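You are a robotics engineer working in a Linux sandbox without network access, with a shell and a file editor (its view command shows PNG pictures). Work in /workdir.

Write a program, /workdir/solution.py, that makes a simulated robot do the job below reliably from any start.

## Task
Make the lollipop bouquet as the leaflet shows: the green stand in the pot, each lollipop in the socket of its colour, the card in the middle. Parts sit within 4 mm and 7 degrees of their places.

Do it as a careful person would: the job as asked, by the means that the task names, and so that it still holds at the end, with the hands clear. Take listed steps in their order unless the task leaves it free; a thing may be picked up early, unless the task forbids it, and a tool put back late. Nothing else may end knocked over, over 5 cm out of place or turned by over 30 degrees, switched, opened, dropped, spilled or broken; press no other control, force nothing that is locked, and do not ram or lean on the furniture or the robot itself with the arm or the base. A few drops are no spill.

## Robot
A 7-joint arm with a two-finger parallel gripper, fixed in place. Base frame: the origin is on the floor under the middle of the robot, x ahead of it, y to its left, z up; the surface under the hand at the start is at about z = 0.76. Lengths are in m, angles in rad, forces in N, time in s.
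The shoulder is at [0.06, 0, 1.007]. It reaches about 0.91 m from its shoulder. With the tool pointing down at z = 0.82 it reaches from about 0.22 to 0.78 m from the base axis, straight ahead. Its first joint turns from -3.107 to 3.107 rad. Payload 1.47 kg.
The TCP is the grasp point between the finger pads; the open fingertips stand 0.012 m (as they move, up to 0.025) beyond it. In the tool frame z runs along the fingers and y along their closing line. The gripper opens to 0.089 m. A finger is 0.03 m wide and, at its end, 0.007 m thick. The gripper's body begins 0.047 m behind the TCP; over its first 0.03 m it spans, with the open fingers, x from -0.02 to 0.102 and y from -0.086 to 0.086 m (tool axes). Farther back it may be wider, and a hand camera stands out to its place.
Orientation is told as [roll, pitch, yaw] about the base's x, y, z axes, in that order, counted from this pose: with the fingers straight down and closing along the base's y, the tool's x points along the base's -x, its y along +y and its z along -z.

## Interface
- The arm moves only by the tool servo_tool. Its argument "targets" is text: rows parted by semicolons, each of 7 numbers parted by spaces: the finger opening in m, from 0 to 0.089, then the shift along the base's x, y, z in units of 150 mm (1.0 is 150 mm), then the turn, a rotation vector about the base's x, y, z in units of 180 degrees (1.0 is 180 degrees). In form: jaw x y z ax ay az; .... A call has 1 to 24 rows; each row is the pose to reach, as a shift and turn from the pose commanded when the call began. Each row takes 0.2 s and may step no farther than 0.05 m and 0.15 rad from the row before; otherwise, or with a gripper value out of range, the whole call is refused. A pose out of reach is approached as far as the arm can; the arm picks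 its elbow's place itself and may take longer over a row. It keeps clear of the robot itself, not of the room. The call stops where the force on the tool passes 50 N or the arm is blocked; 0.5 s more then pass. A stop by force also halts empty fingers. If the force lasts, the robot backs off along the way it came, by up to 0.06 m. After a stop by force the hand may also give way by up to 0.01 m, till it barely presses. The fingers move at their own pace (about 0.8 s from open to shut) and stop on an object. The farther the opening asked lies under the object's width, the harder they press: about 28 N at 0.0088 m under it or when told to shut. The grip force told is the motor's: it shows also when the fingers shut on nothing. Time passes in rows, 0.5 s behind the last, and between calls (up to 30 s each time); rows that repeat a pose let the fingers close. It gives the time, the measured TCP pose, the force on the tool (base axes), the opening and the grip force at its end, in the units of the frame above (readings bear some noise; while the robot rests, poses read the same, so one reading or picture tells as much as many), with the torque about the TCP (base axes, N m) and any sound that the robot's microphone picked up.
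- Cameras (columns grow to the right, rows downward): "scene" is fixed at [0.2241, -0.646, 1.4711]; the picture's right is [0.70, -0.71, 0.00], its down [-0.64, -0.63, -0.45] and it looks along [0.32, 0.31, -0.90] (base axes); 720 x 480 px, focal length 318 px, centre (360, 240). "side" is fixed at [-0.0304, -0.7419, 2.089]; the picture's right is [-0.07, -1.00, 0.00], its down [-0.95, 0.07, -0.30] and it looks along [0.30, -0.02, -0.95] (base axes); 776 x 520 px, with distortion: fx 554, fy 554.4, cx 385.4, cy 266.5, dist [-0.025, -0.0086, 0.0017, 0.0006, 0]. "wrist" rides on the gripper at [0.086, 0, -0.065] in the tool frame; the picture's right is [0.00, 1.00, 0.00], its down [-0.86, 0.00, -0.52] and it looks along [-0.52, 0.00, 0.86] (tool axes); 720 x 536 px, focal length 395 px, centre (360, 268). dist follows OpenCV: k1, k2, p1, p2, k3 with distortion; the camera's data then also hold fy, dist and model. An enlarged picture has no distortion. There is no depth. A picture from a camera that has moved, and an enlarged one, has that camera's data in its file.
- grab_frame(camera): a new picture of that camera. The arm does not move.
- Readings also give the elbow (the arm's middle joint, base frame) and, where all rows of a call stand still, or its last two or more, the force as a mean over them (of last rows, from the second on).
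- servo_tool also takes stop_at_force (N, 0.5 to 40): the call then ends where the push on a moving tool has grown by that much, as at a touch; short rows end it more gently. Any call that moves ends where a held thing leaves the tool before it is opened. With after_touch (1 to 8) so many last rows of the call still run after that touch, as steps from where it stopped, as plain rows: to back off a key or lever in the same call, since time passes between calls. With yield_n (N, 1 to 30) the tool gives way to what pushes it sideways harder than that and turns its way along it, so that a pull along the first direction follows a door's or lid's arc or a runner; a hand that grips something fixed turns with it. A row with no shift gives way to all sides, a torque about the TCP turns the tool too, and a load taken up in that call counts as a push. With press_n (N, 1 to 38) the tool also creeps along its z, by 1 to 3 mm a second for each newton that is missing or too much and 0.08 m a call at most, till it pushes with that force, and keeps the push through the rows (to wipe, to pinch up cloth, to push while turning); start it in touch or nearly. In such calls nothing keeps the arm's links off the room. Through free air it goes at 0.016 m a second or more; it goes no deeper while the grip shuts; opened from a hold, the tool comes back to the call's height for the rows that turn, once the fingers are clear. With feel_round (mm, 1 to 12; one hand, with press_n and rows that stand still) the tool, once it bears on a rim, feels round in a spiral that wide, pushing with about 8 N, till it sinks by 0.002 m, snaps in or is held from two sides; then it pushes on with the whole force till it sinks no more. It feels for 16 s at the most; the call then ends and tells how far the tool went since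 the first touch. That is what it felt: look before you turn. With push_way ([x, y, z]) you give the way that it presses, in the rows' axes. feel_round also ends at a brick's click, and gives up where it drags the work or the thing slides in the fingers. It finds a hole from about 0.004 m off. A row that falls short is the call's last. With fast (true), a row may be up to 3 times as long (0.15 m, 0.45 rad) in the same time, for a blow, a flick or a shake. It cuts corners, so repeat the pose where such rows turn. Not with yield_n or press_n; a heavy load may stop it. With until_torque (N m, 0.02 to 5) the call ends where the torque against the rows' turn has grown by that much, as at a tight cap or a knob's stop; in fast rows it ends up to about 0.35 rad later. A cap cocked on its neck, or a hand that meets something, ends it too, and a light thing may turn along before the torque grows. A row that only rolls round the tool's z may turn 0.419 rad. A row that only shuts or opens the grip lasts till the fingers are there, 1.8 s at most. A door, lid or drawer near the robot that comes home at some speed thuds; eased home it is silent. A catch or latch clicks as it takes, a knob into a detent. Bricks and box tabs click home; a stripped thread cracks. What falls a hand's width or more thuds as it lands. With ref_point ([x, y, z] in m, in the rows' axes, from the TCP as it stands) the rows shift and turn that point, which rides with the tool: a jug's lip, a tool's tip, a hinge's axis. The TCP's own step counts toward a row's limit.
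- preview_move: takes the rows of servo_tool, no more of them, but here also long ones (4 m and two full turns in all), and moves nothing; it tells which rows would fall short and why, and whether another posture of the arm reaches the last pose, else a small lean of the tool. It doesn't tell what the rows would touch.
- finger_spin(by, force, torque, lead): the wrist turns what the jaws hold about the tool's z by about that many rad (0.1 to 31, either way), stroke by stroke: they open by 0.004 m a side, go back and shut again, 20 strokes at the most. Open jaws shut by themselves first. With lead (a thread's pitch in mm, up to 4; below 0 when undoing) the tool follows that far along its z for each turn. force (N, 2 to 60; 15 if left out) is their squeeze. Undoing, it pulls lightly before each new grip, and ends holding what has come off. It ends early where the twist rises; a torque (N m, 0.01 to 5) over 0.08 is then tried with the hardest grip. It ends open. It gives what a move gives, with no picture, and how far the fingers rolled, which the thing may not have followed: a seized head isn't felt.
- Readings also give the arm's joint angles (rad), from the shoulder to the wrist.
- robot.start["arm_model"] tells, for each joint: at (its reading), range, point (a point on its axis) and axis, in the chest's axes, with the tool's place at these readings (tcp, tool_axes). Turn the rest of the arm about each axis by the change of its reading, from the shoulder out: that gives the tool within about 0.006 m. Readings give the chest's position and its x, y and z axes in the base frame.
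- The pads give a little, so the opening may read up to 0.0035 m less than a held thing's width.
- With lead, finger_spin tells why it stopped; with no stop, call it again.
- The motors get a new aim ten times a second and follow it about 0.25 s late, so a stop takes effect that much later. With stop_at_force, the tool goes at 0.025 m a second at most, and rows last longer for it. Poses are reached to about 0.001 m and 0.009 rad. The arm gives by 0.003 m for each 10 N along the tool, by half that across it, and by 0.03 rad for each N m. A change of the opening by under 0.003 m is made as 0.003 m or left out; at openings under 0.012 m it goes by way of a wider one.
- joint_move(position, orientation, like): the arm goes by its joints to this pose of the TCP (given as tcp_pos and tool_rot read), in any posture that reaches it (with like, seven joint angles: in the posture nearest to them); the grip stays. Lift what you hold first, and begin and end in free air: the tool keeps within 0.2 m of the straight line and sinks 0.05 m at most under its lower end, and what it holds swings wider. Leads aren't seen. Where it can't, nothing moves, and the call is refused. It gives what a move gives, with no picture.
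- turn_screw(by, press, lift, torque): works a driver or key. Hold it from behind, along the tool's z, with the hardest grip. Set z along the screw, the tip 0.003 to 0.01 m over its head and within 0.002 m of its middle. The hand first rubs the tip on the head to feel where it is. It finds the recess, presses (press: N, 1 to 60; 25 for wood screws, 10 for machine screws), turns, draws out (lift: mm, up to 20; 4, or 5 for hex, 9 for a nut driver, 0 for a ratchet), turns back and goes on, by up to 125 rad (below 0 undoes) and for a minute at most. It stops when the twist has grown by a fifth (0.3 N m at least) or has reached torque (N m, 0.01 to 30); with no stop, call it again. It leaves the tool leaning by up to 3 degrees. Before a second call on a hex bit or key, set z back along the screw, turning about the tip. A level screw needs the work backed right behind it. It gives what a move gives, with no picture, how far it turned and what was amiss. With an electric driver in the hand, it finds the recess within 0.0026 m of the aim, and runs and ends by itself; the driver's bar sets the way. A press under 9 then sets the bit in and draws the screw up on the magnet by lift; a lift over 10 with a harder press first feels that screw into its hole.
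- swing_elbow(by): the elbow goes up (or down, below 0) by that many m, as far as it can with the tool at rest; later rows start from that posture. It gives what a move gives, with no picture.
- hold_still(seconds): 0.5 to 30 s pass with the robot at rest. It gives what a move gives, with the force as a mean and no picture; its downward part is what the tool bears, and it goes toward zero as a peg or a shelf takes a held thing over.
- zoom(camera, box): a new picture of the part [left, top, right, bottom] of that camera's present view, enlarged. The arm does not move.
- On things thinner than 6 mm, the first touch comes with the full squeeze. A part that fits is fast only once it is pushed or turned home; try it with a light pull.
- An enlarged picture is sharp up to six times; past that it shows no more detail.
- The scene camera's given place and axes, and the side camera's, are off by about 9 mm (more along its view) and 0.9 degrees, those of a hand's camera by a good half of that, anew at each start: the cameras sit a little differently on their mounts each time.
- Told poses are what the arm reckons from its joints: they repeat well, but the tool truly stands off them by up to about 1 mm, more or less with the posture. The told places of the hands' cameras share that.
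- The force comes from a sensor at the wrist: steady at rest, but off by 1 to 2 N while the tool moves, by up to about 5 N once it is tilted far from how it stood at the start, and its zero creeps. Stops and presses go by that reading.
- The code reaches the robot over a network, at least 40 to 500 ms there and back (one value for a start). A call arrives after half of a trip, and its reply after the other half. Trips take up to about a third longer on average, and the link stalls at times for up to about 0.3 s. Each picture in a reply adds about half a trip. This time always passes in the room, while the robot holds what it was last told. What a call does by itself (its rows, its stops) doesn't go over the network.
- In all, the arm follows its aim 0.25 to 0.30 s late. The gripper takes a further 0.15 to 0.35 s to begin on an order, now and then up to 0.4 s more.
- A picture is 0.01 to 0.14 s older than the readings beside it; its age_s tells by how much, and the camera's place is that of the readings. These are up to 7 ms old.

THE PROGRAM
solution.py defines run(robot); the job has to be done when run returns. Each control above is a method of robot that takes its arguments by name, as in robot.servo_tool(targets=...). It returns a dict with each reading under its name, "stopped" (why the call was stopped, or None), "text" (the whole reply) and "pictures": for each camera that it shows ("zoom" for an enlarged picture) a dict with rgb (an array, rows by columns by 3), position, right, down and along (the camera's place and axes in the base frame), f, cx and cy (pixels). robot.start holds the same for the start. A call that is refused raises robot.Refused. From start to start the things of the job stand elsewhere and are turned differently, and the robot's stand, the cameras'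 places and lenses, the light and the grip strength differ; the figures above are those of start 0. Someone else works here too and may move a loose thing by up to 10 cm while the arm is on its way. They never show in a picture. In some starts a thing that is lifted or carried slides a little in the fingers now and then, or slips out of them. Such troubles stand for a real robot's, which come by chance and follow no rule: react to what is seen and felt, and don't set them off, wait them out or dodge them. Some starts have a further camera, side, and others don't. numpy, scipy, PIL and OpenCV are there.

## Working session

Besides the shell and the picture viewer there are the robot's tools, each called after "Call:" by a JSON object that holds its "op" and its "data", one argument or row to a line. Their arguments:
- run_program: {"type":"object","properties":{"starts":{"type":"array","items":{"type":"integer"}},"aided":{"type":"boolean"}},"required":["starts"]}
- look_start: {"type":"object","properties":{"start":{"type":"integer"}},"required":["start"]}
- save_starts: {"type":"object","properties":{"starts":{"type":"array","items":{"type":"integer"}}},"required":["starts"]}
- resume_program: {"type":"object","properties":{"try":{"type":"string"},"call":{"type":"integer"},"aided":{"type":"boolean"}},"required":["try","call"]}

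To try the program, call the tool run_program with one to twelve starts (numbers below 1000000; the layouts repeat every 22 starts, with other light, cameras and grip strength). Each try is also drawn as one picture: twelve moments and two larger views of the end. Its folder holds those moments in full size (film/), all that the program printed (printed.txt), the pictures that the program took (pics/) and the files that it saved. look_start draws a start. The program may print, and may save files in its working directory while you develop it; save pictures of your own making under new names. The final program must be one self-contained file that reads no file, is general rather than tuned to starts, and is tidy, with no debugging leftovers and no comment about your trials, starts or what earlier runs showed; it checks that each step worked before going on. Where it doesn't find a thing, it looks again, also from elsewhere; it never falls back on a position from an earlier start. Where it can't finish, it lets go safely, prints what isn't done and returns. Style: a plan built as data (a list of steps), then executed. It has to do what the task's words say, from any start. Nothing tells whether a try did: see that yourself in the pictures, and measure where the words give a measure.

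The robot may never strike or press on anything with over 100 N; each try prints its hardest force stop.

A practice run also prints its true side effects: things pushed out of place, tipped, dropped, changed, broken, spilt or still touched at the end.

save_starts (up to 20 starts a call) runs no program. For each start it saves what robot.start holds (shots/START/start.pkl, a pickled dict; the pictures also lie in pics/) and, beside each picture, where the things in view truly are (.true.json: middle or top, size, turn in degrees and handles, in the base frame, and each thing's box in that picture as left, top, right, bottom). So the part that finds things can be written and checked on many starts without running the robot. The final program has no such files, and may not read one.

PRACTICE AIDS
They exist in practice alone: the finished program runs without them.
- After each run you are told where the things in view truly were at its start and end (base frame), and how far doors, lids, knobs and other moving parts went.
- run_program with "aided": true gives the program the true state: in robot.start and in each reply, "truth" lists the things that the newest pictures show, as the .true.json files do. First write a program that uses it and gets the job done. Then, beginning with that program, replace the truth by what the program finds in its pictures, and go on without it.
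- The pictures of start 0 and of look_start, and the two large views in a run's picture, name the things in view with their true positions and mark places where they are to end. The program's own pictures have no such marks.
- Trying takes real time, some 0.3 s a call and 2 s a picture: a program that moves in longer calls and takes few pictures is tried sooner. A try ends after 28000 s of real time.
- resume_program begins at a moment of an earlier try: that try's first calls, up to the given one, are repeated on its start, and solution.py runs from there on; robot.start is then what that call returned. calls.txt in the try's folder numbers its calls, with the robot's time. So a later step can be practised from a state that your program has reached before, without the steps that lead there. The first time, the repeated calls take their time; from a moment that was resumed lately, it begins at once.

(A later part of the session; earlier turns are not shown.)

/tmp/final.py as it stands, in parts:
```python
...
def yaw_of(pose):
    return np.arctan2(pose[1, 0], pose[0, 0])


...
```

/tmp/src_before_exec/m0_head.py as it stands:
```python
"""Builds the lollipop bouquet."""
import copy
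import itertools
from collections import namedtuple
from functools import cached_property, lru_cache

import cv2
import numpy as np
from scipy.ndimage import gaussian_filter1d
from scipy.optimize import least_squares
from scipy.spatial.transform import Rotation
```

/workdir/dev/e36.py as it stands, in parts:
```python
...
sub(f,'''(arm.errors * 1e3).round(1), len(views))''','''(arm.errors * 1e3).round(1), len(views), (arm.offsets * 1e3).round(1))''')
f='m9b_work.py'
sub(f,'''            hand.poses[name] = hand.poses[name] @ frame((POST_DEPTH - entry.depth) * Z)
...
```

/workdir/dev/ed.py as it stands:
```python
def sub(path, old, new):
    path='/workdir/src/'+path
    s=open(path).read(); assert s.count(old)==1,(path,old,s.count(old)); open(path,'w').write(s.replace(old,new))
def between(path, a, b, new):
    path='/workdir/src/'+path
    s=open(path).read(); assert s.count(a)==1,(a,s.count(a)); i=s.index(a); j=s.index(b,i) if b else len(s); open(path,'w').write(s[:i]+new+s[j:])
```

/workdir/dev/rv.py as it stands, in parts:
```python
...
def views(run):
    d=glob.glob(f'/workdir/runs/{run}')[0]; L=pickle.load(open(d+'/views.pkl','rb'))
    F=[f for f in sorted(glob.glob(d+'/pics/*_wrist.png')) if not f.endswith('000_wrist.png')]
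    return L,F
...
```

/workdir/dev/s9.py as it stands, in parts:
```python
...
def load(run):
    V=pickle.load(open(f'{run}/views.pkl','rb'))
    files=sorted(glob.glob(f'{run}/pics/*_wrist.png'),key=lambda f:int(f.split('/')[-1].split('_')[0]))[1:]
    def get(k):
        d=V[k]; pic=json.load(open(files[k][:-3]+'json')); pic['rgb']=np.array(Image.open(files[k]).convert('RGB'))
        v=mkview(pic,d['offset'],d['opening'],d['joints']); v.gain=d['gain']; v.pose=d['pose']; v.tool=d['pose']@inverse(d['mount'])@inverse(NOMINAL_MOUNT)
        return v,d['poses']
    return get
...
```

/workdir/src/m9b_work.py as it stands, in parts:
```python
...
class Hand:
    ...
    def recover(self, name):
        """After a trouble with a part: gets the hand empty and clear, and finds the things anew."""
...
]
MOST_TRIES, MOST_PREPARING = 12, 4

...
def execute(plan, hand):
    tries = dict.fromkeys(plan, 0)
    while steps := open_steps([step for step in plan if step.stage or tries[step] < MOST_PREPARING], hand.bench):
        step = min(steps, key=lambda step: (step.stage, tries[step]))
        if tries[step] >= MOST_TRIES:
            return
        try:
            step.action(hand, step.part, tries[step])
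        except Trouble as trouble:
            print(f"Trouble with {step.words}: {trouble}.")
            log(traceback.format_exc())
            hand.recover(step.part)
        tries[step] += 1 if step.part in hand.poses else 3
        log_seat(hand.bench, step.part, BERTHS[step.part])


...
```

Call:
{"op": "run_program", "data": {
  "starts": [231,230,2013,2014,2022,2043,2057,2077]
}}

```text
start 231: the program ran to its end; ended at 619 s after 304 calls; force stops 0; side effects: none; picture: runs/047_start231/film.png
truly, at the start (base frame, m): pink flower pot middle [0.368, -0.486, 0.802], turned 133.0 degrees; green stand middle [0.219, -0.651, 0.801], turned -118.0 degrees; red lollipop middle [0.62, -0.413, 0.795], turned -95.0 degrees; yellow lollipop middle [0.51, -0.454, 0.778], turned -100.0 degrees; blue lollipop middle [0.426, -0.405, 0.778], turned 77.0 degrees; orange lollipop middle [0.273, -0.536, 0.778], turned -162.0 degrees; purple lollipop middle [0.501, -0.236, 0.773], turned -95.0 degrees; round greeting card middle [0.308, -0.706, 0.867], turned -135.0 degrees; lollipop holder middle [0.569, -0.357, 0.784], turned -135.0 degrees; grey work board middle [0.435, -0.491, 0.764], turned -135.0 degrees
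truly, at the end (base frame, m): pink flower pot middle [0.369, -0.486, 0.802], turned 133.0 degrees; green stand middle [0.369, -0.486, 0.851], turned -137.0 degrees; red lollipop middle [0.34, -0.454, 0.888], turned -91.0 degrees; yellow lollipop middle [0.33, -0.504, 0.888], turned 88.0 degrees; blue lollipop middle [0.374, -0.529, 0.888], turned 129.0 degrees; orange lollipop middle [0.411, -0.494, 0.888], turned -5.0 degrees; purple lollipop middle [0.39, -0.448, 0.888], turned -64.0 degrees; round greeting card middle [0.369, -0.486, 0.917], turned -137.0 degrees; grey work board middle [0.435, -0.491, 0.764], turned -135.0 degrees; lollipop holder middle [0.569, -0.357, 0.784], turned -135.0 degrees; card holder middle [0.307, -0.704, 0.784], turned -135.0 degrees
The bouquet is done.

start 230: the program ran to its end; ended at 855 s after 387 calls; force stops 0; side effects: none; picture: runs/047_start230/film.png
truly, at the start (base frame, m): pink flower pot middle [0.34, -0.641, 0.802], turned -35.0 degrees; green stand middle [0.35, -0.442, 0.801], turned -47.0 degrees; red lollipop middle [0.617, -0.421, 0.778], turned 145.0 degrees; yellow lollipop middle [0.311, -0.514, 0.781], turned -7.0 degrees; blue lollipop middle [0.515, -0.283, 0.778], turned -99.0 degrees; orange lollipop middle [0.416, -0.333, 0.775], turned 21.0 degrees; purple lollipop middle [0.436, -0.577, 0.778], turned -140.0 degrees; round greeting card middle [0.273, -0.741, 0.867], turned -135.0 degrees; grey work board middle [0.4, -0.527, 0.764], turned -135.0 degrees; card holder middle [0.272, -0.739, 0.784], turned -135.0 degrees
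truly, at the end (base frame, m): pink flower pot middle [0.34, -0.641, 0.802], turned -35.0 degrees; green stand middle [0.341, -0.641, 0.851], turned -125.0 degrees; red lollipop middle [0.306, -0.616, 0.888], turned 111.0 degrees; yellow lollipop middle [0.307, -0.668, 0.888], turned -57.0 degrees; blue lollipop middle [0.354, -0.682, 0.888], turned 31.0 degrees; orange lollipop middle [0.384, -0.64, 0.888], turned -44.0 degrees; purple lollipop middle [0.354, -0.6, 0.888], turned 118.0 degrees; round greeting card middle [0.341, -0.641, 0.917], turned -125.0 degrees; card holder middle [0.271, -0.74, 0.784], turned -135.0 degrees; grey work board middle [0.4, -0.527, 0.764], turned -135.0 degrees; leaflet middle [0.587, -0.726, 0.893], turned -135.0 degrees
truly, parts that move: upper blank right front tab turns from 90 (shut) to 0 (open) degrees: -0 at the start, -0 to -0 on the way, -0 at the end
Trouble with the purple lollipop in its socket: the purple lollipop left the fingers.
Trouble with the purple lollipop in its socket: the purple lollipop left the fingers.
The bouquet is done.

start 2013: the program ran to its end; ended at 551 s after 335 calls; force stops 0; side effects: none; picture: runs/047_start2013/film.png
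truly, at the start (base frame, m): pink flower pot middle [0.368, -0.486, 0.802], turned 133.0 degrees; green stand middle [0.219, -0.651, 0.801], turned -118.0 degrees; red lollipop middle [0.62, -0.413, 0.795], turned -95.0 degrees; yellow lollipop middle [0.51, -0.454, 0.778], turned -100.0 degrees; blue lollipop middle [0.426, -0.405, 0.778], turned 77.0 degrees; orange lollipop middle [0.273, -0.536, 0.778], turned -162.0 degrees; purple lollipop middle [0.501, -0.236, 0.773], turned -95.0 degrees; round greeting card middle [0.308, -0.706, 0.867], turned -135.0 degrees; grey work board middle [0.435, -0.491, 0.764], turned -135.0 degrees; lollipop holder middle [0.569, -0.357, 0.784], turned -135.0 degrees
truly, at the end (base frame, m): pink flower pot middle [0.368, -0.486, 0.802], turned 133.0 degrees; green stand middle [0.368, -0.486, 0.851], turned -137.0 degrees; red lollipop middle [0.339, -0.454, 0.888], turned -93.0 degrees; yellow lollipop middle [0.33, -0.504, 0.888], turned 80.0 degrees; blue lollipop middle [0.373, -0.528, 0.888], turned 117.0 degrees; orange lollipop middle [0.411, -0.494, 0.888], turned 8.0 degrees; purple lollipop middle [0.39, -0.449, 0.888], turned -83.0 degrees; round greeting card middle [0.368, -0.485, 0.917], turned -137.0 degrees; grey work board middle [0.435, -0.491, 0.764], turned -135.0 degrees; lollipop holder middle [0.569, -0.357, 0.784], turned -135.0 degrees; card holder middle [0.308, -0.704, 0.784], turned -135.0 degrees
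Trouble with the purple lollipop in its socket: a move was stopped.
The bouquet is done.

start 2014: the program ran to its end; ended at 587 s after 320 calls; force stops 0; side effects: none; picture: runs/047_start2014/film.png
truly, at the start (base frame, m): pink flower pot middle [0.227, -0.407, 0.802], turned 146.0 degrees; green stand middle [0.13, -0.502, 0.801], turned 62.0 degrees; red lollipop middle [0.607, -0.309, 0.774], turned 37.0 degrees; yellow lollipop middle [0.555, -0.395, 0.777], turned 54.0 degrees; blue lollipop middle [0.431, -0.196, 0.777], turned -67.0 degrees; orange lollipop middle [0.575, -0.139, 0.769], turned 90.0 degrees; purple lollipop middle [0.279, -0.485, 0.778], turned -9.0 degrees; round greeting card middle [0.202, -0.67, 0.867], turned -135.0 degrees; grey work board middle [0.329, -0.456, 0.764], turned -135.0 degrees; card holder middle [0.202, -0.668, 0.784], turned -135.0 degrees; lollipop holder middle [0.463, -0.322, 0.784], turned -135.0 degrees; leaflet middle [0.484, -0.682, 0.893], turned -135.0 degrees
truly, at the end (base frame, m): pink flower pot middle [0.227, -0.407, 0.802], turned 146.0 degrees; green stand middle [0.228, -0.406, 0.851], turned -124.0 degrees; red lollipop middle [0.192, -0.382, 0.888], turned -156.0 degrees; yellow lollipop middle [0.194, -0.433, 0.888], turned 143.0 degrees; blue lollipop middle [0.242, -0.447, 0.888], turned -49.0 degrees; orange lollipop middle [0.271, -0.405, 0.888], turned -78.0 degrees; purple lollipop middle [0.24, -0.365, 0.888], turned 125.0 degrees; round greeting card middle [0.227, -0.407, 0.917], turned -124.0 degrees; grey work board middle [0.329, -0.456, 0.764], turned -135.0 degrees; card holder middle [0.201, -0.668, 0.784], turned -135.0 degrees
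truly, parts that move: upper blank right front tab turns from 90 (shut) to 0 (open) degrees: -0 at the start, -0 to -0 on the way, -0 at the end; lower blank right front tab turns from 90 (shut) to 0 (open) degrees: -0 at the start, -0 to -0 on the way, -0 at the end; upper blank front wall turns from 90 (shut) to 0 (open) degrees: 0 at the start, 0 to 0 on the way, 0 at the end; lower blank front wall turns from 90 (shut) to 0 (open) degrees: 0 at the start, 0 to 0 on the way, 0 at the end
The bouquet is done.

start 2022: the program ran to its end; ended at 582 s after 313 calls; force stops 0; side effects: none; picture: runs/047_start2022/film.png
truly, at the start (base frame, m): pink flower pot middle [0.367, -0.521, 0.802], turned 56.0 degrees; green stand middle [0.195, -0.507, 0.801], turned -88.0 degrees; red lollipop middle [0.576, -0.38, 0.775], turned -16.0 degrees; yellow lollipop middle [0.503, -0.457, 0.778], turned -28.0 degrees; blue lollipop middle [0.563, -0.231, 0.769], turned -161.0 degrees; orange lollipop middle [0.228, -0.667, 0.778], turned 115.0 degrees; purple lollipop middle [0.373, -0.365, 0.778], turned -73.0 degrees; round greeting card middle [0.202, -0.741, 0.867], turned -135.0 degrees; grey work board middle [0.329, -0.527, 0.764], turned -135.0 degrees; card holder middle [0.202, -0.739, 0.784], turned -135.0 degrees
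truly, at the end (base frame, m): pink flower pot middle [0.367, -0.521, 0.802], turned 56.0 degrees; green stand middle [0.368, -0.521, 0.851], turned -124.0 degrees; red lollipop middle [0.332, -0.497, 0.888], turned -119.0 degrees; yellow lollipop middle [0.334, -0.548, 0.888], turned 128.0 degrees; blue lollipop middle [0.382, -0.562, 0.888], turned -10.0 degrees; orange lollipop middle [0.411, -0.519, 0.888], turned -16.0 degrees; purple lollipop middle [0.38, -0.48, 0.888], turned -70.0 degrees; round greeting card middle [0.368, -0.521, 0.917], turned -124.0 degrees; grey work board middle [0.329, -0.527, 0.764], turned -135.0 degrees; lollipop holder middle [0.463, -0.392, 0.784], turned -135.0 degrees; leaflet middle [0.513, -0.725, 0.893], turned -132.0 degrees
truly, parts that move: upper blank right front tab turns from 90 (shut) to 0 (open) degrees: -0 at the start, -0 to -0 on the way, -0 at the end
The bouquet is done.

start 2043: the program ran to its end; ended at 540 s after 304 calls; force stops 0; side effects: none; picture: runs/047_start2043/film.png
truly, at the start (base frame, m): pink flower pot middle [0.302, -0.548, 0.802], turned 62.0 degrees; green stand middle [0.172, -0.63, 0.801], turned 67.0 degrees; red lollipop middle [0.3, -0.39, 0.776], turned 49.0 degrees; yellow lollipop middle [0.41, -0.3, 0.778], turned -22.0 degrees; blue lollipop middle [0.572, -0.384, 0.776], turned -44.0 degrees; orange lollipop middle [0.223, -0.406, 0.773], turned 93.0 degrees; purple lollipop middle [0.478, -0.559, 0.778], turned 127.0 degrees; round greeting card middle [0.202, -0.741, 0.867], turned -135.0 degrees
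truly, at the end (base frame, m): pink flower pot middle [0.302, -0.548, 0.802], turned 62.0 degrees; green stand middle [0.302, -0.548, 0.851], turned -118.0 degrees; red lollipop middle [0.264, -0.528, 0.888], turned 97.0 degrees; yellow lollipop middle [0.271, -0.578, 0.888], turned 97.0 degrees; blue lollipop middle [0.321, -0.587, 0.888], turned 10.0 degrees; orange lollipop middle [0.345, -0.542, 0.888], turned 122.0 degrees; purple lollipop middle [0.309, -0.506, 0.888], turned 160.0 degrees; round greeting card middle [0.303, -0.548, 0.917], turned -118.0 degrees; grey work board middle [0.329, -0.527, 0.764], turned -135.0 degrees; lollipop holder middle [0.463, -0.392, 0.784], turned -135.0 degrees; leaflet middle [0.504, -0.718, 0.893], turned -135.0 degrees; card holder middle [0.201, -0.739, 0.784], turned -135.0 degrees
truly, parts that move: upper blank right front tab turns from 90 (shut) to 0 (open) degrees: -0 at the start, -0 to -0 on the way, -0 at the end; lower blank right front tab turns from 90 (shut) to 0 (open) degrees: -0 at the start, -0 to -0 on the way, -0 at the end
The bouquet is done.

start 2057: the program ran to its end; ended at 524 s after 304 calls; force stops 0; side effects: none; picture: runs/047_start2057/film.png
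truly, at the start (base frame, m): pink flower pot middle [0.368, -0.486, 0.802], turned 133.0 degrees; green stand middle [0.219, -0.651, 0.801], turned -118.0 degrees; red lollipop middle [0.62, -0.413, 0.795], turned -95.0 degrees; yellow lollipop middle [0.51, -0.454, 0.778], turned -100.0 degrees; blue lollipop middle [0.426, -0.405, 0.778], turned 77.0 degrees; orange lollipop middle [0.273, -0.536, 0.778], turned -162.0 degrees; purple lollipop middle [0.501, -0.236, 0.773], turned -95.0 degrees; round greeting card middle [0.308, -0.706, 0.867], turned -135.0 degrees; lollipop holder middle [0.569, -0.357, 0.784], turned -135.0 degrees; grey work board middle [0.435, -0.491, 0.764], turned -135.0 degrees
truly, at the end (base frame, m): pink flower pot middle [0.368, -0.486, 0.802], turned 133.0 degrees; green stand middle [0.369, -0.486, 0.851], turned -137.0 degrees; red lollipop middle [0.339, -0.455, 0.888], turned -93.0 degrees; yellow lollipop middle [0.33, -0.504, 0.888], turned 150.0 degrees; blue lollipop middle [0.373, -0.529, 0.888], turned 46.0 degrees; orange lollipop middle [0.411, -0.495, 0.888], turned -10.0 degrees; purple lollipop middle [0.39, -0.449, 0.888], turned -64.0 degrees; round greeting card middle [0.369, -0.486, 0.917], turned -137.0 degrees; grey work board middle [0.435, -0.491, 0.764], turned -135.0 degrees; lollipop holder middle [0.569, -0.357, 0.784], turned -135.0 degrees; card holder middle [0.307, -0.704, 0.784], turned -135.0 degrees
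The bouquet is done.

start 2077: the program ran to its end; ended at 650 s after 330 calls; force stops 0; side effects: none; picture: runs/047_start2077/film.png
truly, at the start (base frame, m): pink flower pot middle [0.496, 0.197, 0.802], turned 146.0 degrees; green stand middle [0.656, 0.112, 0.801], turned -33.0 degrees; red lollipop middle [0.395, 0.121, 0.774], turned 70.0 degrees; yellow lollipop middle [0.378, 0.222, 0.789], turned -132.0 degrees; blue lollipop middle [0.526, 0.431, 0.794], turned 15.0 degrees; orange lollipop middle [0.331, 0.237, 0.778], turned 52.0 degrees; purple lollipop middle [0.338, 0.499, 0.769], turned -28.0 degrees; round greeting card middle [0.741, 0.061, 0.867], turned -45.0 degrees
truly, at the end (base frame, m): pink flower pot middle [0.496, 0.197, 0.802], turned 146.0 degrees; green stand middle [0.496, 0.197, 0.851], turned -34.0 degrees; red lollipop middle [0.472, 0.162, 0.888], turned -35.0 degrees; yellow lollipop middle [0.523, 0.164, 0.888], turned -100.0 degrees; blue lollipop middle [0.537, 0.212, 0.888], turned 94.0 degrees; orange lollipop middle [0.495, 0.24, 0.888], turned 12.0 degrees; purple lollipop middle [0.455, 0.209, 0.888], turned 157.0 degrees; round greeting card middle [0.496, 0.198, 0.917], turned -34.0 degrees; grey work board middle [0.527, 0.188, 0.764], turned -45.0 degrees; lollipop holder middle [0.392, 0.322, 0.784], turned -45.0 degrees; leaflet middle [0.753, 0.343, 0.893], turned -45.0 degrees
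truly, parts that move: upper blank right front tab turns from 90 (shut) to 0 (open) degrees: -0 at the start, -0 to -0 on the way, -0 at the end; lower blank right front tab turns from 90 (shut) to 0 (open) degrees: -0 at the start, -0 to -0 on the way, -0 at the end
The bouquet is done.
```

```bash
cd /workdir; cp -r src src_bak_047; grep -H calibrated runs/047*/log.txt | cut -c10-200; python3 dev/sum.py '047*' 2>&1 | cut -c1-900; grep -h leaflet shots/2022/pics/*.true.json | head -0; python3 - <<'EOF'
import json
for c in('scene','side'):
    for t in json.load(open(f'/workdir/shots/2022/pics/000_{c}.true.json'))['things']:
        if 'leaflet' in t['name']: print(t['centre'],t['yaw'])
EOF
python3 dev/final.py /tmp/final.py
```

```text
start2013/log.txt:calibrated 0.89 [ 0.  -0.9  2.1  1.6 -0.2  0.5  0. ] 6 [ 1.3  1.6  0.  -0.1 -0.5  0. ]
start2014/log.txt:calibrated 0.81 [ 0.  -0.6 -0.1  1.6  0.1 -1.1  0. ] 6 [ 1.4  0.9  0.1 -0.1 -0.3  0.3]
start2022/log.txt:calibrated 0.88 [ 0.   0.1 -0.9 -0.6  0.4  1.2  0. ] 6 [ 1.6 -0.7 -0.2  0.  -0.2  0.7]
start2043/log.txt:calibrated 0.93 [ 0.  -2.4  1.   1.9 -0.9  1.6  0. ] 6 [ 1.2  1.5 -0.   0.  -0.3 -0.1]
start2057/log.txt:calibrated 0.89 [ 0.   0.   0.5  0.4 -0.2 -0.2  0. ] 6 [-0.6  1.   0.  -0.1 -0.3  0. ]
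start2077/log.txt:calibrated 0.92 [ 0.   1.7 -0.2 -3.8 -0.4  2.5  0. ] 6 [-1.4 -0.7  0.  -0.1 -0.1  0.2]
start230/log.txt:calibrated 0.91 [ 0.  -1.1 -0.9  0.3  0.7  0.3  0. ] 6 [-1.7  0.8  0.  -0.2 -0.2 -0.2]
start231/log.txt:calibrated 0.9 [ 0.  -1.  -0.5 -0.3 -0.   0.7  0. ] 6 [ 1.7 -0.2  0.1 -0.1 -0.4  8.8]
047_start2013  | blue>board h1 0.34/1.96 turned3.9 ok refit:blue,0.57,81 | stand>pot h1 1.0/3.95 turned3.7 ok | red>stand h0 0.15/3.09 ok | blue>stand h0 0.81/3.55 moved:blue,5.5 ok | orange>stand h0 1.0/3.45 turned7.4 ok | purple>stand h0 1.0/3.03 SLIP@303.6 !a move was stopped | yellow>stand h0 0.0/1.08 ok | purple>stand h0 0.71/1.53 ok | card>stand h1 1.0/3.14 ok | turn -41.8
047_start2014  | purple>board h0 1.0/3.02 ok | stand>pot h1 1.0/3.78 ok | blue>stand h0 0.99/3.69 ok | orange>stand h0 1.0/3.11 ok | purple>stand h0 0.87/3.61 refit:stand,0.95,18 ok | red>board h0 0.76/0.71 ok | yellow>board h1 0.76/1.38 ok | red>stand h0 0.93/3.69 ok | yellow>stand h0 1.0/3.82 ok | card>stand h1 1.0/3.07 ok | turn -35.5
047_start2022  | stand>pot h1 1.0/3.93 ok | blue>stand h0 1.0/3.85 ok | purple>stand h0 0.95/3.74 ok | red>board h0 0.49/-0.01 ok | yellow>board h0 0.51/1.03 ok | orange>stand h0 0.67/1.3 ok | red>stand h0 1.0/3.77 ok | yellow>stand h0 1.0/3.74 ok | card>stand h1 1.0/3.09 ok | turn -36.5
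047_start2043  | stand>pot h1 1.0/3.77 ok | red>stand h0 0.16/2.89 ok | orange>stand h0 1.0/3.88 ok | yellow>stand h0 0.22/2.04 ok | blue>board h1 1.0/2.08 ok | purple>board h0 0.77/1.09 route-15 ok | blue>stand h0 1.0/3.6 turned4.8 ok | purple>stand h0 1.0/3.52 turned4.2 ok | card>stand h1 1.0/3.06 ok | turn -30.5
047_start2057  | blue>board h1 0.32/1.94 turned3.9 ok | stand>pot h1 1.0/3.95 ok | red>stand h0 0.1/3.04 ok | blue>stand h0 0.86/3.29 ok | orange>stand h0 1.0/3.45 ok | purple>stand h0 1.0/3.03 ok | yellow>board h0 0.63/1.1 route-10 turned7.1 route-10 ok | yellow>stand h0 0.96/3.75 ok | card>stand h1 1.0/3.08 ok | turn -36.5
047_start2077  | blue>board h1 0.7/1.02 ok | stand>pot h1 1.0/3.87 ok | red>stand h0 0.47/3.16 ok moved:red,5.3 | blue>stand h0 0.81/3.3 refit:stand,0.0,1 refit:stand,0.87,28 ok | yellow>board h0 0.31/-0.04 ok | orange>stand h0 0.11/1.35 ok | purple>board h0 0.95/1.43 ok | yellow>stand h0 1.0/3.74 ok | purple>stand h0 0.96/3.6 ok | card>stand h1 1.0/3.08 ok | turn -35.9
047_start230  | yellow>board h0 0.11/2.5 ok | stand>pot h1 1.0/3.71 ok | yellow>stand h0 1.0/3.58 ok | blue>stand h0 1.0/3.56 ok | orange>stand h0 0.39/2.36 ok | purple>stand h0 1.0/3.89 SLIP@349.8 !the purple lollipop left the fingers | red>board h0 0.66/1.24 ok | purple>stand h0 0.65/3.01 SLIP@507.5 !the purple lollipop left the fingers | red>stand h0 1.0/3.88 ok | purple>stand h0 0.94/3.76 ok | card>stand h1 1.0/2.79 refit:stand,0.0,1 refit:stand,0.89,21 ok | turn -70.2
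047_start231  | blue>board h1 0.33/1.94 ok | stand>pot h1 1.0/3.95 ok | red>stand h0 0.16/3.1 ok | blue>stand h0 0.85/3.28 ok | orange>stand h0 0.93/3.37 ok | purple>stand h0 1.0/3.03 ok | yellow>board h0 0.66/1.03 route-11 route-12 ok moved:yellow,5.0 | yellow>stand h0 0.95/3.54 ok | card>stand h1 1.0/3.08 turned4.8 SHORT33.1 ok | turn -36.1
unused run
unused local insert_card _tries
unused local turn_card _tries
undefined set() 2080 lines
```

```bash
cd /workdir; cat src/m0_head.py src/m2_parts.py; sed -n 60,201p src/m1_geom.py; sed -n 60,104p src/m3_kin.py
```

```text
"""Builds the lollipop bouquet: the stand into the pot, each lollipop into its socket, the card into the middle.

The hand camera tours the table, and models of the things are fitted to the edges in its pictures. For each part a
planner picks a grasp that suits both the taking and the placing. Hand and part are aimed by sight and set down by feel.
PLAN, at the end of the file, lists the steps; each is tried until its check holds. Lengths are in metres.
"""
import copy
import itertools
from collections import defaultdict, namedtuple
from contextlib import suppress
from functools import cached_property, lru_cache

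import cv2
import numpy as np
from scipy.ndimage import gaussian_filter1d
from scipy.spatial.transform import Rotation


# ---------------------------------------------------------------- the hand

CAMERA_AT = np.array([0.086, 0.0, -0.065])
CAMERA_LOOKS = unit([-0.516, 0.0, 0.856])
WIDE_OPEN = 0.0885
NO_LOAD = np.zeros((0, 4))


def fingertip(opening):
    """How far the fingertips stand beyond the TCP; the fingers swing on 55 mm links."""
    return np.sqrt(0.055 ** 2 - (opening / 2 - 0.009) ** 2) - 0.030


def finger_solids(opening):
    y, z = opening / 2, fingertip(opening)
    solids = []
    for side in (1, -1):
        solids += [box((-0.0158, 0.0158), (side * y, side * (y + 0.007)), (z - 0.040, z)),
                   box((-0.009, 0.009), (side * y, side * (y + 0.0135)), (z - 0.040, z - 0.006)),
                   box((-0.016, 0.016), (side * y, side * (y + 0.019)), (z - 0.055, z - 0.038)),
                   box((-0.012, 0.012), (side * y, side * (y + 0.035)), (z - 0.066, z - 0.050)),
                   box((-0.010, 0.010), (side * y, side * (0.061 + 0.64 * y)), (-0.090, z - 0.060))]
    return solids


@lru_cache(None)
def hand_beads(opening):
    """Beads on the fingertips, on the rest of the fingers and on the rest of the hand, in the tool frame."""
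    body = [box((-0.021, 0.021), (-0.050, 0.050), (-0.075, -0.047)),
            box((-0.038, 0.038), (-0.050, 0.050), (-0.150, -0.075)),
            box((-0.053, -0.030), (-0.022, 0.022), (-0.112, -0.066)),
            box((0.066, 0.112), (-0.016, 0.016), (-0.095, -0.047)),
            cylinder((0.03, 0, -0.125), (0.09, 0, -0.08), 0.010),
            cylinder((0, -0.055, -0.165), (0, 0.055, -0.165), 0.012)]
    fingers = finger_solids(opening)
    blades = beads_of(fingers[0:2] + fingers[5:7], 0.0055)
    tip = blades[:, 2] > fingertip(opening) - 0.0061
    return blades[tip], blades[~tip], beads_of(fingers[2:5] + fingers[7:] + body, 0.013)


# ---------------------------------------------------------------- the workplace

# The board's frame lies in the middle of its top, with y away from the robot. The table's frame lies near it.
BOARD_TOP = 0.769
BOARD = box((-0.300, 0.300), (-0.145, 0.145), (-0.030, 0))
TABLE = box((-1.200, 0.430), (-0.195, 0.900), (-0.060, -0.009))
GIFTS = box((-0.387, -0.222), (0.163, 0.520), (-0.009, 0.130))
GIFTS_CORE = box((-0.370, -0.232), (0.175, 0.520), (-0.060, 0.110))
CLUTTER = box((-1.200, 0.430), (0.300, 0.900), (-0.009, 0.130))
LEAFLET_LEAN = frame((0, 0, -0.009), spin(-0.525 * X))
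LEAFLET = box((-0.215, 0.215), (-0.003, 0.100), (0, 0.310)).at(LEAFLET_LEAN)
HOLDER = box((-0.085, 0.085), (-0.052, 0.052), (0, 0.030))
CARD_HOLDER = box((-0.030, 0.030), (-0.025, 0.025), (0, 0.030))


# ---------------------------------------------------------------- the parts, each in its own frame

POT_RIM, POT_FLOOR = 0.066, 0.050
POT = [box((-0.049, 0.049), (-0.049, 0.049), (0, POT_FLOOR))] + [
    box((0.043, 0.049), (-0.049, 0.049), (POT_FLOOR, POT_RIM)).at(upright((0, 0, 0), k * np.pi / 2)) for k in range(4)]

# A socket's frame lies in its mouth, with z into the hole.
COLOURS = ("red", "yellow", "blue", "orange", "purple")
SOCKETS = {colour: along(0.0328 * heading(azimuth) + 0.0388 * Z, -heading(azimuth, np.radians(74)), heading(azimuth))
           for colour, azimuth in zip(COLOURS, np.radians(np.arange(-90, 270, 72)))}
POST = along(0.064 * Z, -Z, X)
SOCKET_DEPTH, POST_DEPTH = 0.032, 0.0585
PLATE = box((-0.0425, 0.0425), (-0.0425, 0.0425), (0, 0.006))
STAND = [PLATE, cylinder((0, 0, 0), 0.058 * Z, 0.009).at(POST),
         *(cylinder((0, 0, 0), 0.034 * Z, 0.0062).at(socket) for socket in SOCKETS.values())]

# Lollipop and card have their frame in the middle of head and disc, with z along the stick.
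HEAD, STICK = 0.015, 0.112
LOLLIPOP = [ball((0, 0, 0), HEAD), cylinder(0.029 * Z, STICK * Z, 0.00225),
            cylinder(0.014 * Z, 0.024 * Z, 0.0038), cylinder(0.023 * Z, 0.029 * Z, 0.006)]
DISC, CARD_STICK = 0.030, 0.155
CARD = [cylinder(-0.002 * Y, 0.002 * Y, DISC), cylinder(0.028 * Z, CARD_STICK * Z, 0.0029)]
    pose[..., :3, 3] += shift
    return pose


def between(start, end, step, turn):
    """Poses from start to end on the straight way, at most a step and a turn apart."""
    shift, vector = end[:3, 3] - start[:3, 3], turn_between(start[:3, :3], end[:3, :3])
    shares = span(0, 1, 1 / max(norm(shift) / step, norm(vector) / turn, 1))
    return np.array([frame(start[:3, 3] + share * shift, spin(share * vector) @ start[:3, :3]) for share in shares])


def inverse(pose):
    return np.linalg.inv(pose)


def put(pose, points):
    """Points from the frame (or from each of many frames) into its parent frame."""
    points = np.asarray(points, float)
    if pose.ndim == 2:
        return points @ pose[:3, :3].T + pose[:3, 3]
    return points @ np.swapaxes(pose[..., :3, :3], -1, -2) + pose[..., None, :3, 3]


def local(pose, points):
    return (points - pose[:3, 3]) @ pose[:3, :3]


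def grid(*axes):
    return np.stack(np.meshgrid(*axes, indexing="ij"), -1).reshape(-1, len(axes))


def span(low, high, step):
    return np.linspace(low, high, int(np.ceil((high - low) / step - 1e-9)) + 1)


def climb(rate, low, high, count=2500, rounds=12):
    """Rows of values between low and high that rate well, the best first; found by varying the best ones so far."""
    chance = np.random.default_rng(0)
    rows = chance.uniform(low, high, (count, len(low)))
    for _ in range(rounds):
        best = rows[np.argsort(-rate(rows))[:count // 50]]
        shape = (10, *best.shape)
        noise = chance.normal(size=shape) * 0.25 * 10 ** chance.uniform(-1.5, 0, shape)
        rows = np.vstack([best, *np.clip(best + noise * np.subtract(high, low), low, high)])
    return best


class Solid:
    """A box, a cylinder (about its z) or a ball, given by its pose and half sizes."""

    def __init__(self, kind, pose, half):
        self.kind, self.pose, self.half = kind, pose, np.array(half, float)

    def at(self, pose):
        return Solid(self.kind, pose @ self.pose, self.half)

    def gap(self, points):
        """Signed distance of the points."""
        p = local(self.pose, points)
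        if self.kind == "ball":
            return norm(p) - self.half[0]
        if self.kind == "cylinder":
            over = [np.hypot(p[..., 0], p[..., 1]) - self.half[0], np.abs(p[..., 2]) - self.half[2]]
        else:
            over = [np.abs(p[..., k]) - self.half[k] for k in range(3)]
        outside = np.sqrt(sum(np.maximum(d, 0) ** 2 for d in over))
        return outside + np.minimum(np.maximum.reduce(over), 0)

    def line_gap(self, starts, ends):
        """The least signed distance along each segment."""
        low, high = np.zeros(len(starts)), np.ones(len(starts))
        for _ in range(12):
            middle = (low + high) / 2
            gaps = self.gap(starts + (middle + [[-1e-4], [1e-4]])[..., None] * (ends - starts))
            rising = gaps[1] > gaps[0]
            low, high = np.where(rising, low, middle), np.where(rising, middle, high)
        return gaps.min(0)

    def beads(self, step):
        """Rows of (x, y, z, radius): small balls that trace the solid's surface."""
        hx, _, hz = self.half
        if self.kind == "ball":
            points, radius = np.zeros((1, 3)), hx
        elif self.kind == "cylinder" and hz > hx:
            points, radius = np.outer(span(hx - hz, hz - hx, step), Z), hx
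        elif self.kind == "cylinder":
            rings = grid(span(0, 2 * np.pi, step / hx), [hx - hz, hx / 2, 0])
            points, radius = heading(rings[:, 0]) * rings[:, 1:], hz
        else:
            points, radius = grid(*(span(-h, h, step) for h in self.half)), 0.0
            points = points[(np.abs(points) > self.half - 1e-9).any(1)]
        return np.c_[put(self.pose, points), np.full(len(points), radius)]


def box(xs, ys, zs):
    ends = np.sort(np.array([xs, ys, zs], float))
    return Solid("box", frame(ends.mean(1)), (ends[:, 1] - ends[:, 0]) / 2)


def cylinder(a, b, radius):
    a, b = np.asarray(a, float), np.asarray(b, float)
    return Solid("cylinder", along((a + b) / 2, b - a), [radius, radius, norm(b - a) / 2])


def ball(centre, radius):
    return Solid("ball", frame(centre), [radius] * 3)


def beads_of(solids, step=0.005):
    return np.vstack([solid.beads(step) for solid in solids])


def gaps_to(poses, beads, solids, enough=0.05):
    """For each solid and each pose, how far the beads that ride on the pose stay from the solid (enough at most)."""
    poses = np.asarray(poses).reshape(-1, 4, 4)
    gaps = np.full((len(solids), len(poses)), enough)
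    middle = beads[:, :3].mean(0)
    reach = (norm(beads[:, :3] - middle) + beads[:, 3]).max()
    middles, points = put(poses, middle[None])[:, 0], put(poses, beads[:, :3])
    for row, solid in zip(gaps, solids):
        near = solid.gap(middles) - reach < enough
        if near.any():
            row[near] = (solid.gap(points[near]) - beads[:, 3]).min(1, initial=enough)
    return gaps


def clearance(poses, beads, solids, enough=0.05):
    """For each pose, the least of these gaps."""
    return gaps_to(poses, beads, solids, enough).min(0, initial=enough)


def hidden(eye, points, solids, margin):
    """Which points have their line of sight pass within the margin of a solid."""
    starts = points + 0.002 * unit(eye - points)
    middle = points.mean(0)
    spread = norm(points - middle).max()
    result = np.zeros(len(points), bool)
    sight = np.linspace(middle, eye, 24)
    for solid in solids:
        if solid.gap(sight).min() < spread + norm(sight[1] - sight[0]):
            result |= solid.line_gap(starts, eye) < margin
    return result
        settle = 0 if swivel is None else 18
        for count in range(settle + 13):
            moves = self.links(joints)
            tools, rates = moves[:, 6] @ self.tool, self.rates(moves)
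            miss = np.c_[poses[:, :3, 3] - tools[:, :3, 3],
                         0.25 * turn_between(tools[:, :3, :3], poses[:, :3, :3])]
            normal = np.swapaxes(rates, 1, 2) @ rates + 2e-5 * np.eye(6)
            if count == settle + 12 or (count >= settle and np.abs(miss).max() < 2e-5):
                break
            wish = np.zeros_like(joints)
            if count < settle:
                wish[:, 2], wish[:, 4] = 0.9 * (swivel - joints[:, 2]), -0.5 * joints[:, 4]
            rest = miss - (wish[:, None] @ rates)[:, 0]
            step = wish + (rates @ np.linalg.solve(normal, rest[..., None]))[..., 0]
            joints += step / np.maximum(1, np.abs(step).max(1, keepdims=True) / 0.5)
            joints[:, 3] = np.clip(joints[:, 3], 0.5, 3.1)
        if swivel is not None:
            joints[:, 6] = (joints[:, 6] + np.pi) % (2 * np.pi) - np.pi
        room = np.minimum(joints - self.low, self.high - joints).min(-1)
        ease = 12 * (np.sqrt(np.linalg.eigvalsh(normal)[:, 0]) - 0.012)
        apart = 5 * (norm(poses[:, :2, 3] - self.shoulder[:2]) - 0.25)
        allowed = 5 * (norm(joints[:, None, :4] - self.barred[:, :4]).min(1, initial=9) - 0.2)
        return joints, np.where(norm(miss) < 3e-4, np.min([room, ease, apart, allowed], 0), -1.0)

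    def postures(self, poses):
        """An elbow-up posture for each pose, and its merit (below zero where there is none)."""
        poses = np.asarray(poses).reshape(-1, 4, 4)
        best, merit = np.zeros((len(poses), 7)), np.full(len(poses), -1.0)
        wrists = put(poses, [[0, 0, -0.25]])[:, 0] - self.shoulder
        for swivel in (0.0, 0.8, -0.8):
            todo = np.flatnonzero((merit < 0.2) & (norm(wrists) < 0.73))
            if not len(todo):
                break
            seeds = np.tile([0, 0.3, swivel, 1.5, 0, 1.2, 0], (len(todo), 1))
            seeds[:, 0] = np.arctan2(wrists[todo, 1], wrists[todo, 0]) - 0.7 * swivel
            seeds[:, 6] = -turn_between(self.forward(seeds)[:, :3, :3], poses[todo, :3, :3])[:, 2]
            joints, value = self.solve(poses[todo], seeds, swivel)
            value *= 0.7 if swivel else 1
            better = value > merit[todo]
            best[todo[better]], merit[todo[better]] = joints[better], value[better]
        return best, merit

    def gaps_to(self, joints, solids):
        moves = self.links(joints)
        return np.min([gaps_to(moves[:, link], beads, solids) for link, beads in self.limbs], 0)
```

```bash
cd /workdir; python3 - <<'EOF'
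import json,glob
seen={}
for f in glob.glob('/workdir/shots/*/pics/*.true.json'):
    n=int(f.split('/')[3])
    for t in json.load(open(f))['things']:
        if 'leaflet' in t['name']: seen.setdefault(n%22,set()).add((tuple(t['centre']),t['yaw']))
for k in sorted(seen): print(k,seen[k])
EOF
grep -c . runs/047_start2022/log.txt; python3 - <<'EOF'
import sys; sys.path.insert(0,'/workdir/dev')
from rv import *
L,F=views('047_start2022'); P=L[10]['poses']; print(P['leaflet'][:3,3],np.degrees(yaw_of(P['leaflet'])),np.degrees(yaw_of(P['board'])))
EOF
cd dev; cat > e37.py <<'EOF'
from ed import *
f='m9b_work.py'
sub(f,"MOST_TRIES, MOST_PREPARING = 12, 4","MOST_TRIES, MOST_PREPARING, MOST_TROUBLES = 12, 4, 20")
sub(f,"    tries = dict.fromkeys(plan, 0)\n","    tries, troubles = dict.fromkeys(plan, 0), 0\n")
sub(f,"        if tries[step] >= MOST_TRIES:\n","        if tries[step] >= MOST_TRIES or troubles >= MOST_TROUBLES:\n")
sub(f,"            hand.recover(step.part)\n","            troubles += 1\n            hand.recover(step.part)\n")
EOF
python3 e37.py; cd ..; python3 dev/final.py /workdir/solution.py; python3 -m py_compile solution.py; rm -rf __pycache__; tail -50 solution.py; for d in runs/0[2-4]*; do echo $(grep -c "^Trouble with" $d/printed.txt 2>/dev/null); done | sort -n | uniq -c
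```

```text
9 {((0.753, 0.343, 0.893), -45.0)}
12 {((0.484, -0.682, 0.893), -135.0)}
14 {((0.461, -0.777, 0.893), -137.0)}
15 {((0.449, -0.717, 0.893), -135.0)}
19 {((0.504, -0.718, 0.893), -135.0), ((0.504, -0.719, 0.893), -135.0)}
21 {((0.484, -0.753, 0.893), -135.0)}
818
[ 0.4408 -0.6587  0.769 ] -132.35846573435455 -135.0555018101965
unused run
unused local insert_card _tries
unused local turn_card _tries
undefined set() 2081 lines
            hand.arm.move(goal @ inverse(hand.held), step=0.002, stop_at_force=6)
            hand.release()
            return hand.bench.review()
        if stroke < 0.7 and (push := planner.turning_push(goal)):
            hand.shove(name, push)
            return hand.bench.review()
    raise Trouble("no grasp was found")


# Stages follow the leaflet's order; within a stage the order is free. Stage 0 only prepares, and may be given up.
Step = namedtuple("Step", "stage words part action check")
PLAN = [
    *(Step(0, f"{title(colour)} within reach", colour, free_lollipop, Bench.within_reach) for colour in COLOURS),
    Step(1, "the green stand in the pot", "stand", place_stand, Bench.seated),
    *(Step(2, f"{title(colour)} in its socket", colour, place_lollipop, Bench.seated) for colour in COLOURS),
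    Step(3, "the card in the middle", "card", insert_card, Bench.in_post),
    Step(4, "the card facing the red lollipop", "card", turn_card, Bench.seated),
]
MOST_TRIES, MOST_PREPARING, MOST_TROUBLES = 12, 4, 20


def open_steps(plan, bench):
    return [step for step in plan if not step.check(bench, step.part)]


def execute(plan, hand):
    tries, troubles = dict.fromkeys(plan, 0), 0
    while steps := open_steps([step for step in plan if step.stage or tries[step] < MOST_PREPARING], hand.bench):
        step = min(steps, key=lambda step: (step.stage, tries[step]))
        if tries[step] >= MOST_TRIES or troubles >= MOST_TROUBLES:
            return
        try:
            step.action(hand, step.part, tries[step])
        except Trouble as trouble:
            print(f"Trouble with {step.words}: {trouble}.")
            troubles += 1
            hand.recover(step.part)
        tries[step] += 1 if step.part in hand.poses else 3


def run(robot):
    hand = Hand(robot)
    try:
        hand.bench.discover()
        execute(PLAN, hand)
        hand.arm.face(hand.poses["pot"][:3, 3], 0.48, Z, solids_of(hand.poses))
    except Trouble as trouble:
        print(f"Stopped: {trouble}.")
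    left = open_steps([step for step in PLAN if step.stage], hand.bench)
    print("Not done: " + "; ".join(step.words for step in left) + "." if left else "The bouquet is done.")
     71 0
     23 1
      8 2
      3 3
      2 5
      1 6
      1 11
      2 12
      1 13
      1 14
      1 17
      1 30
```

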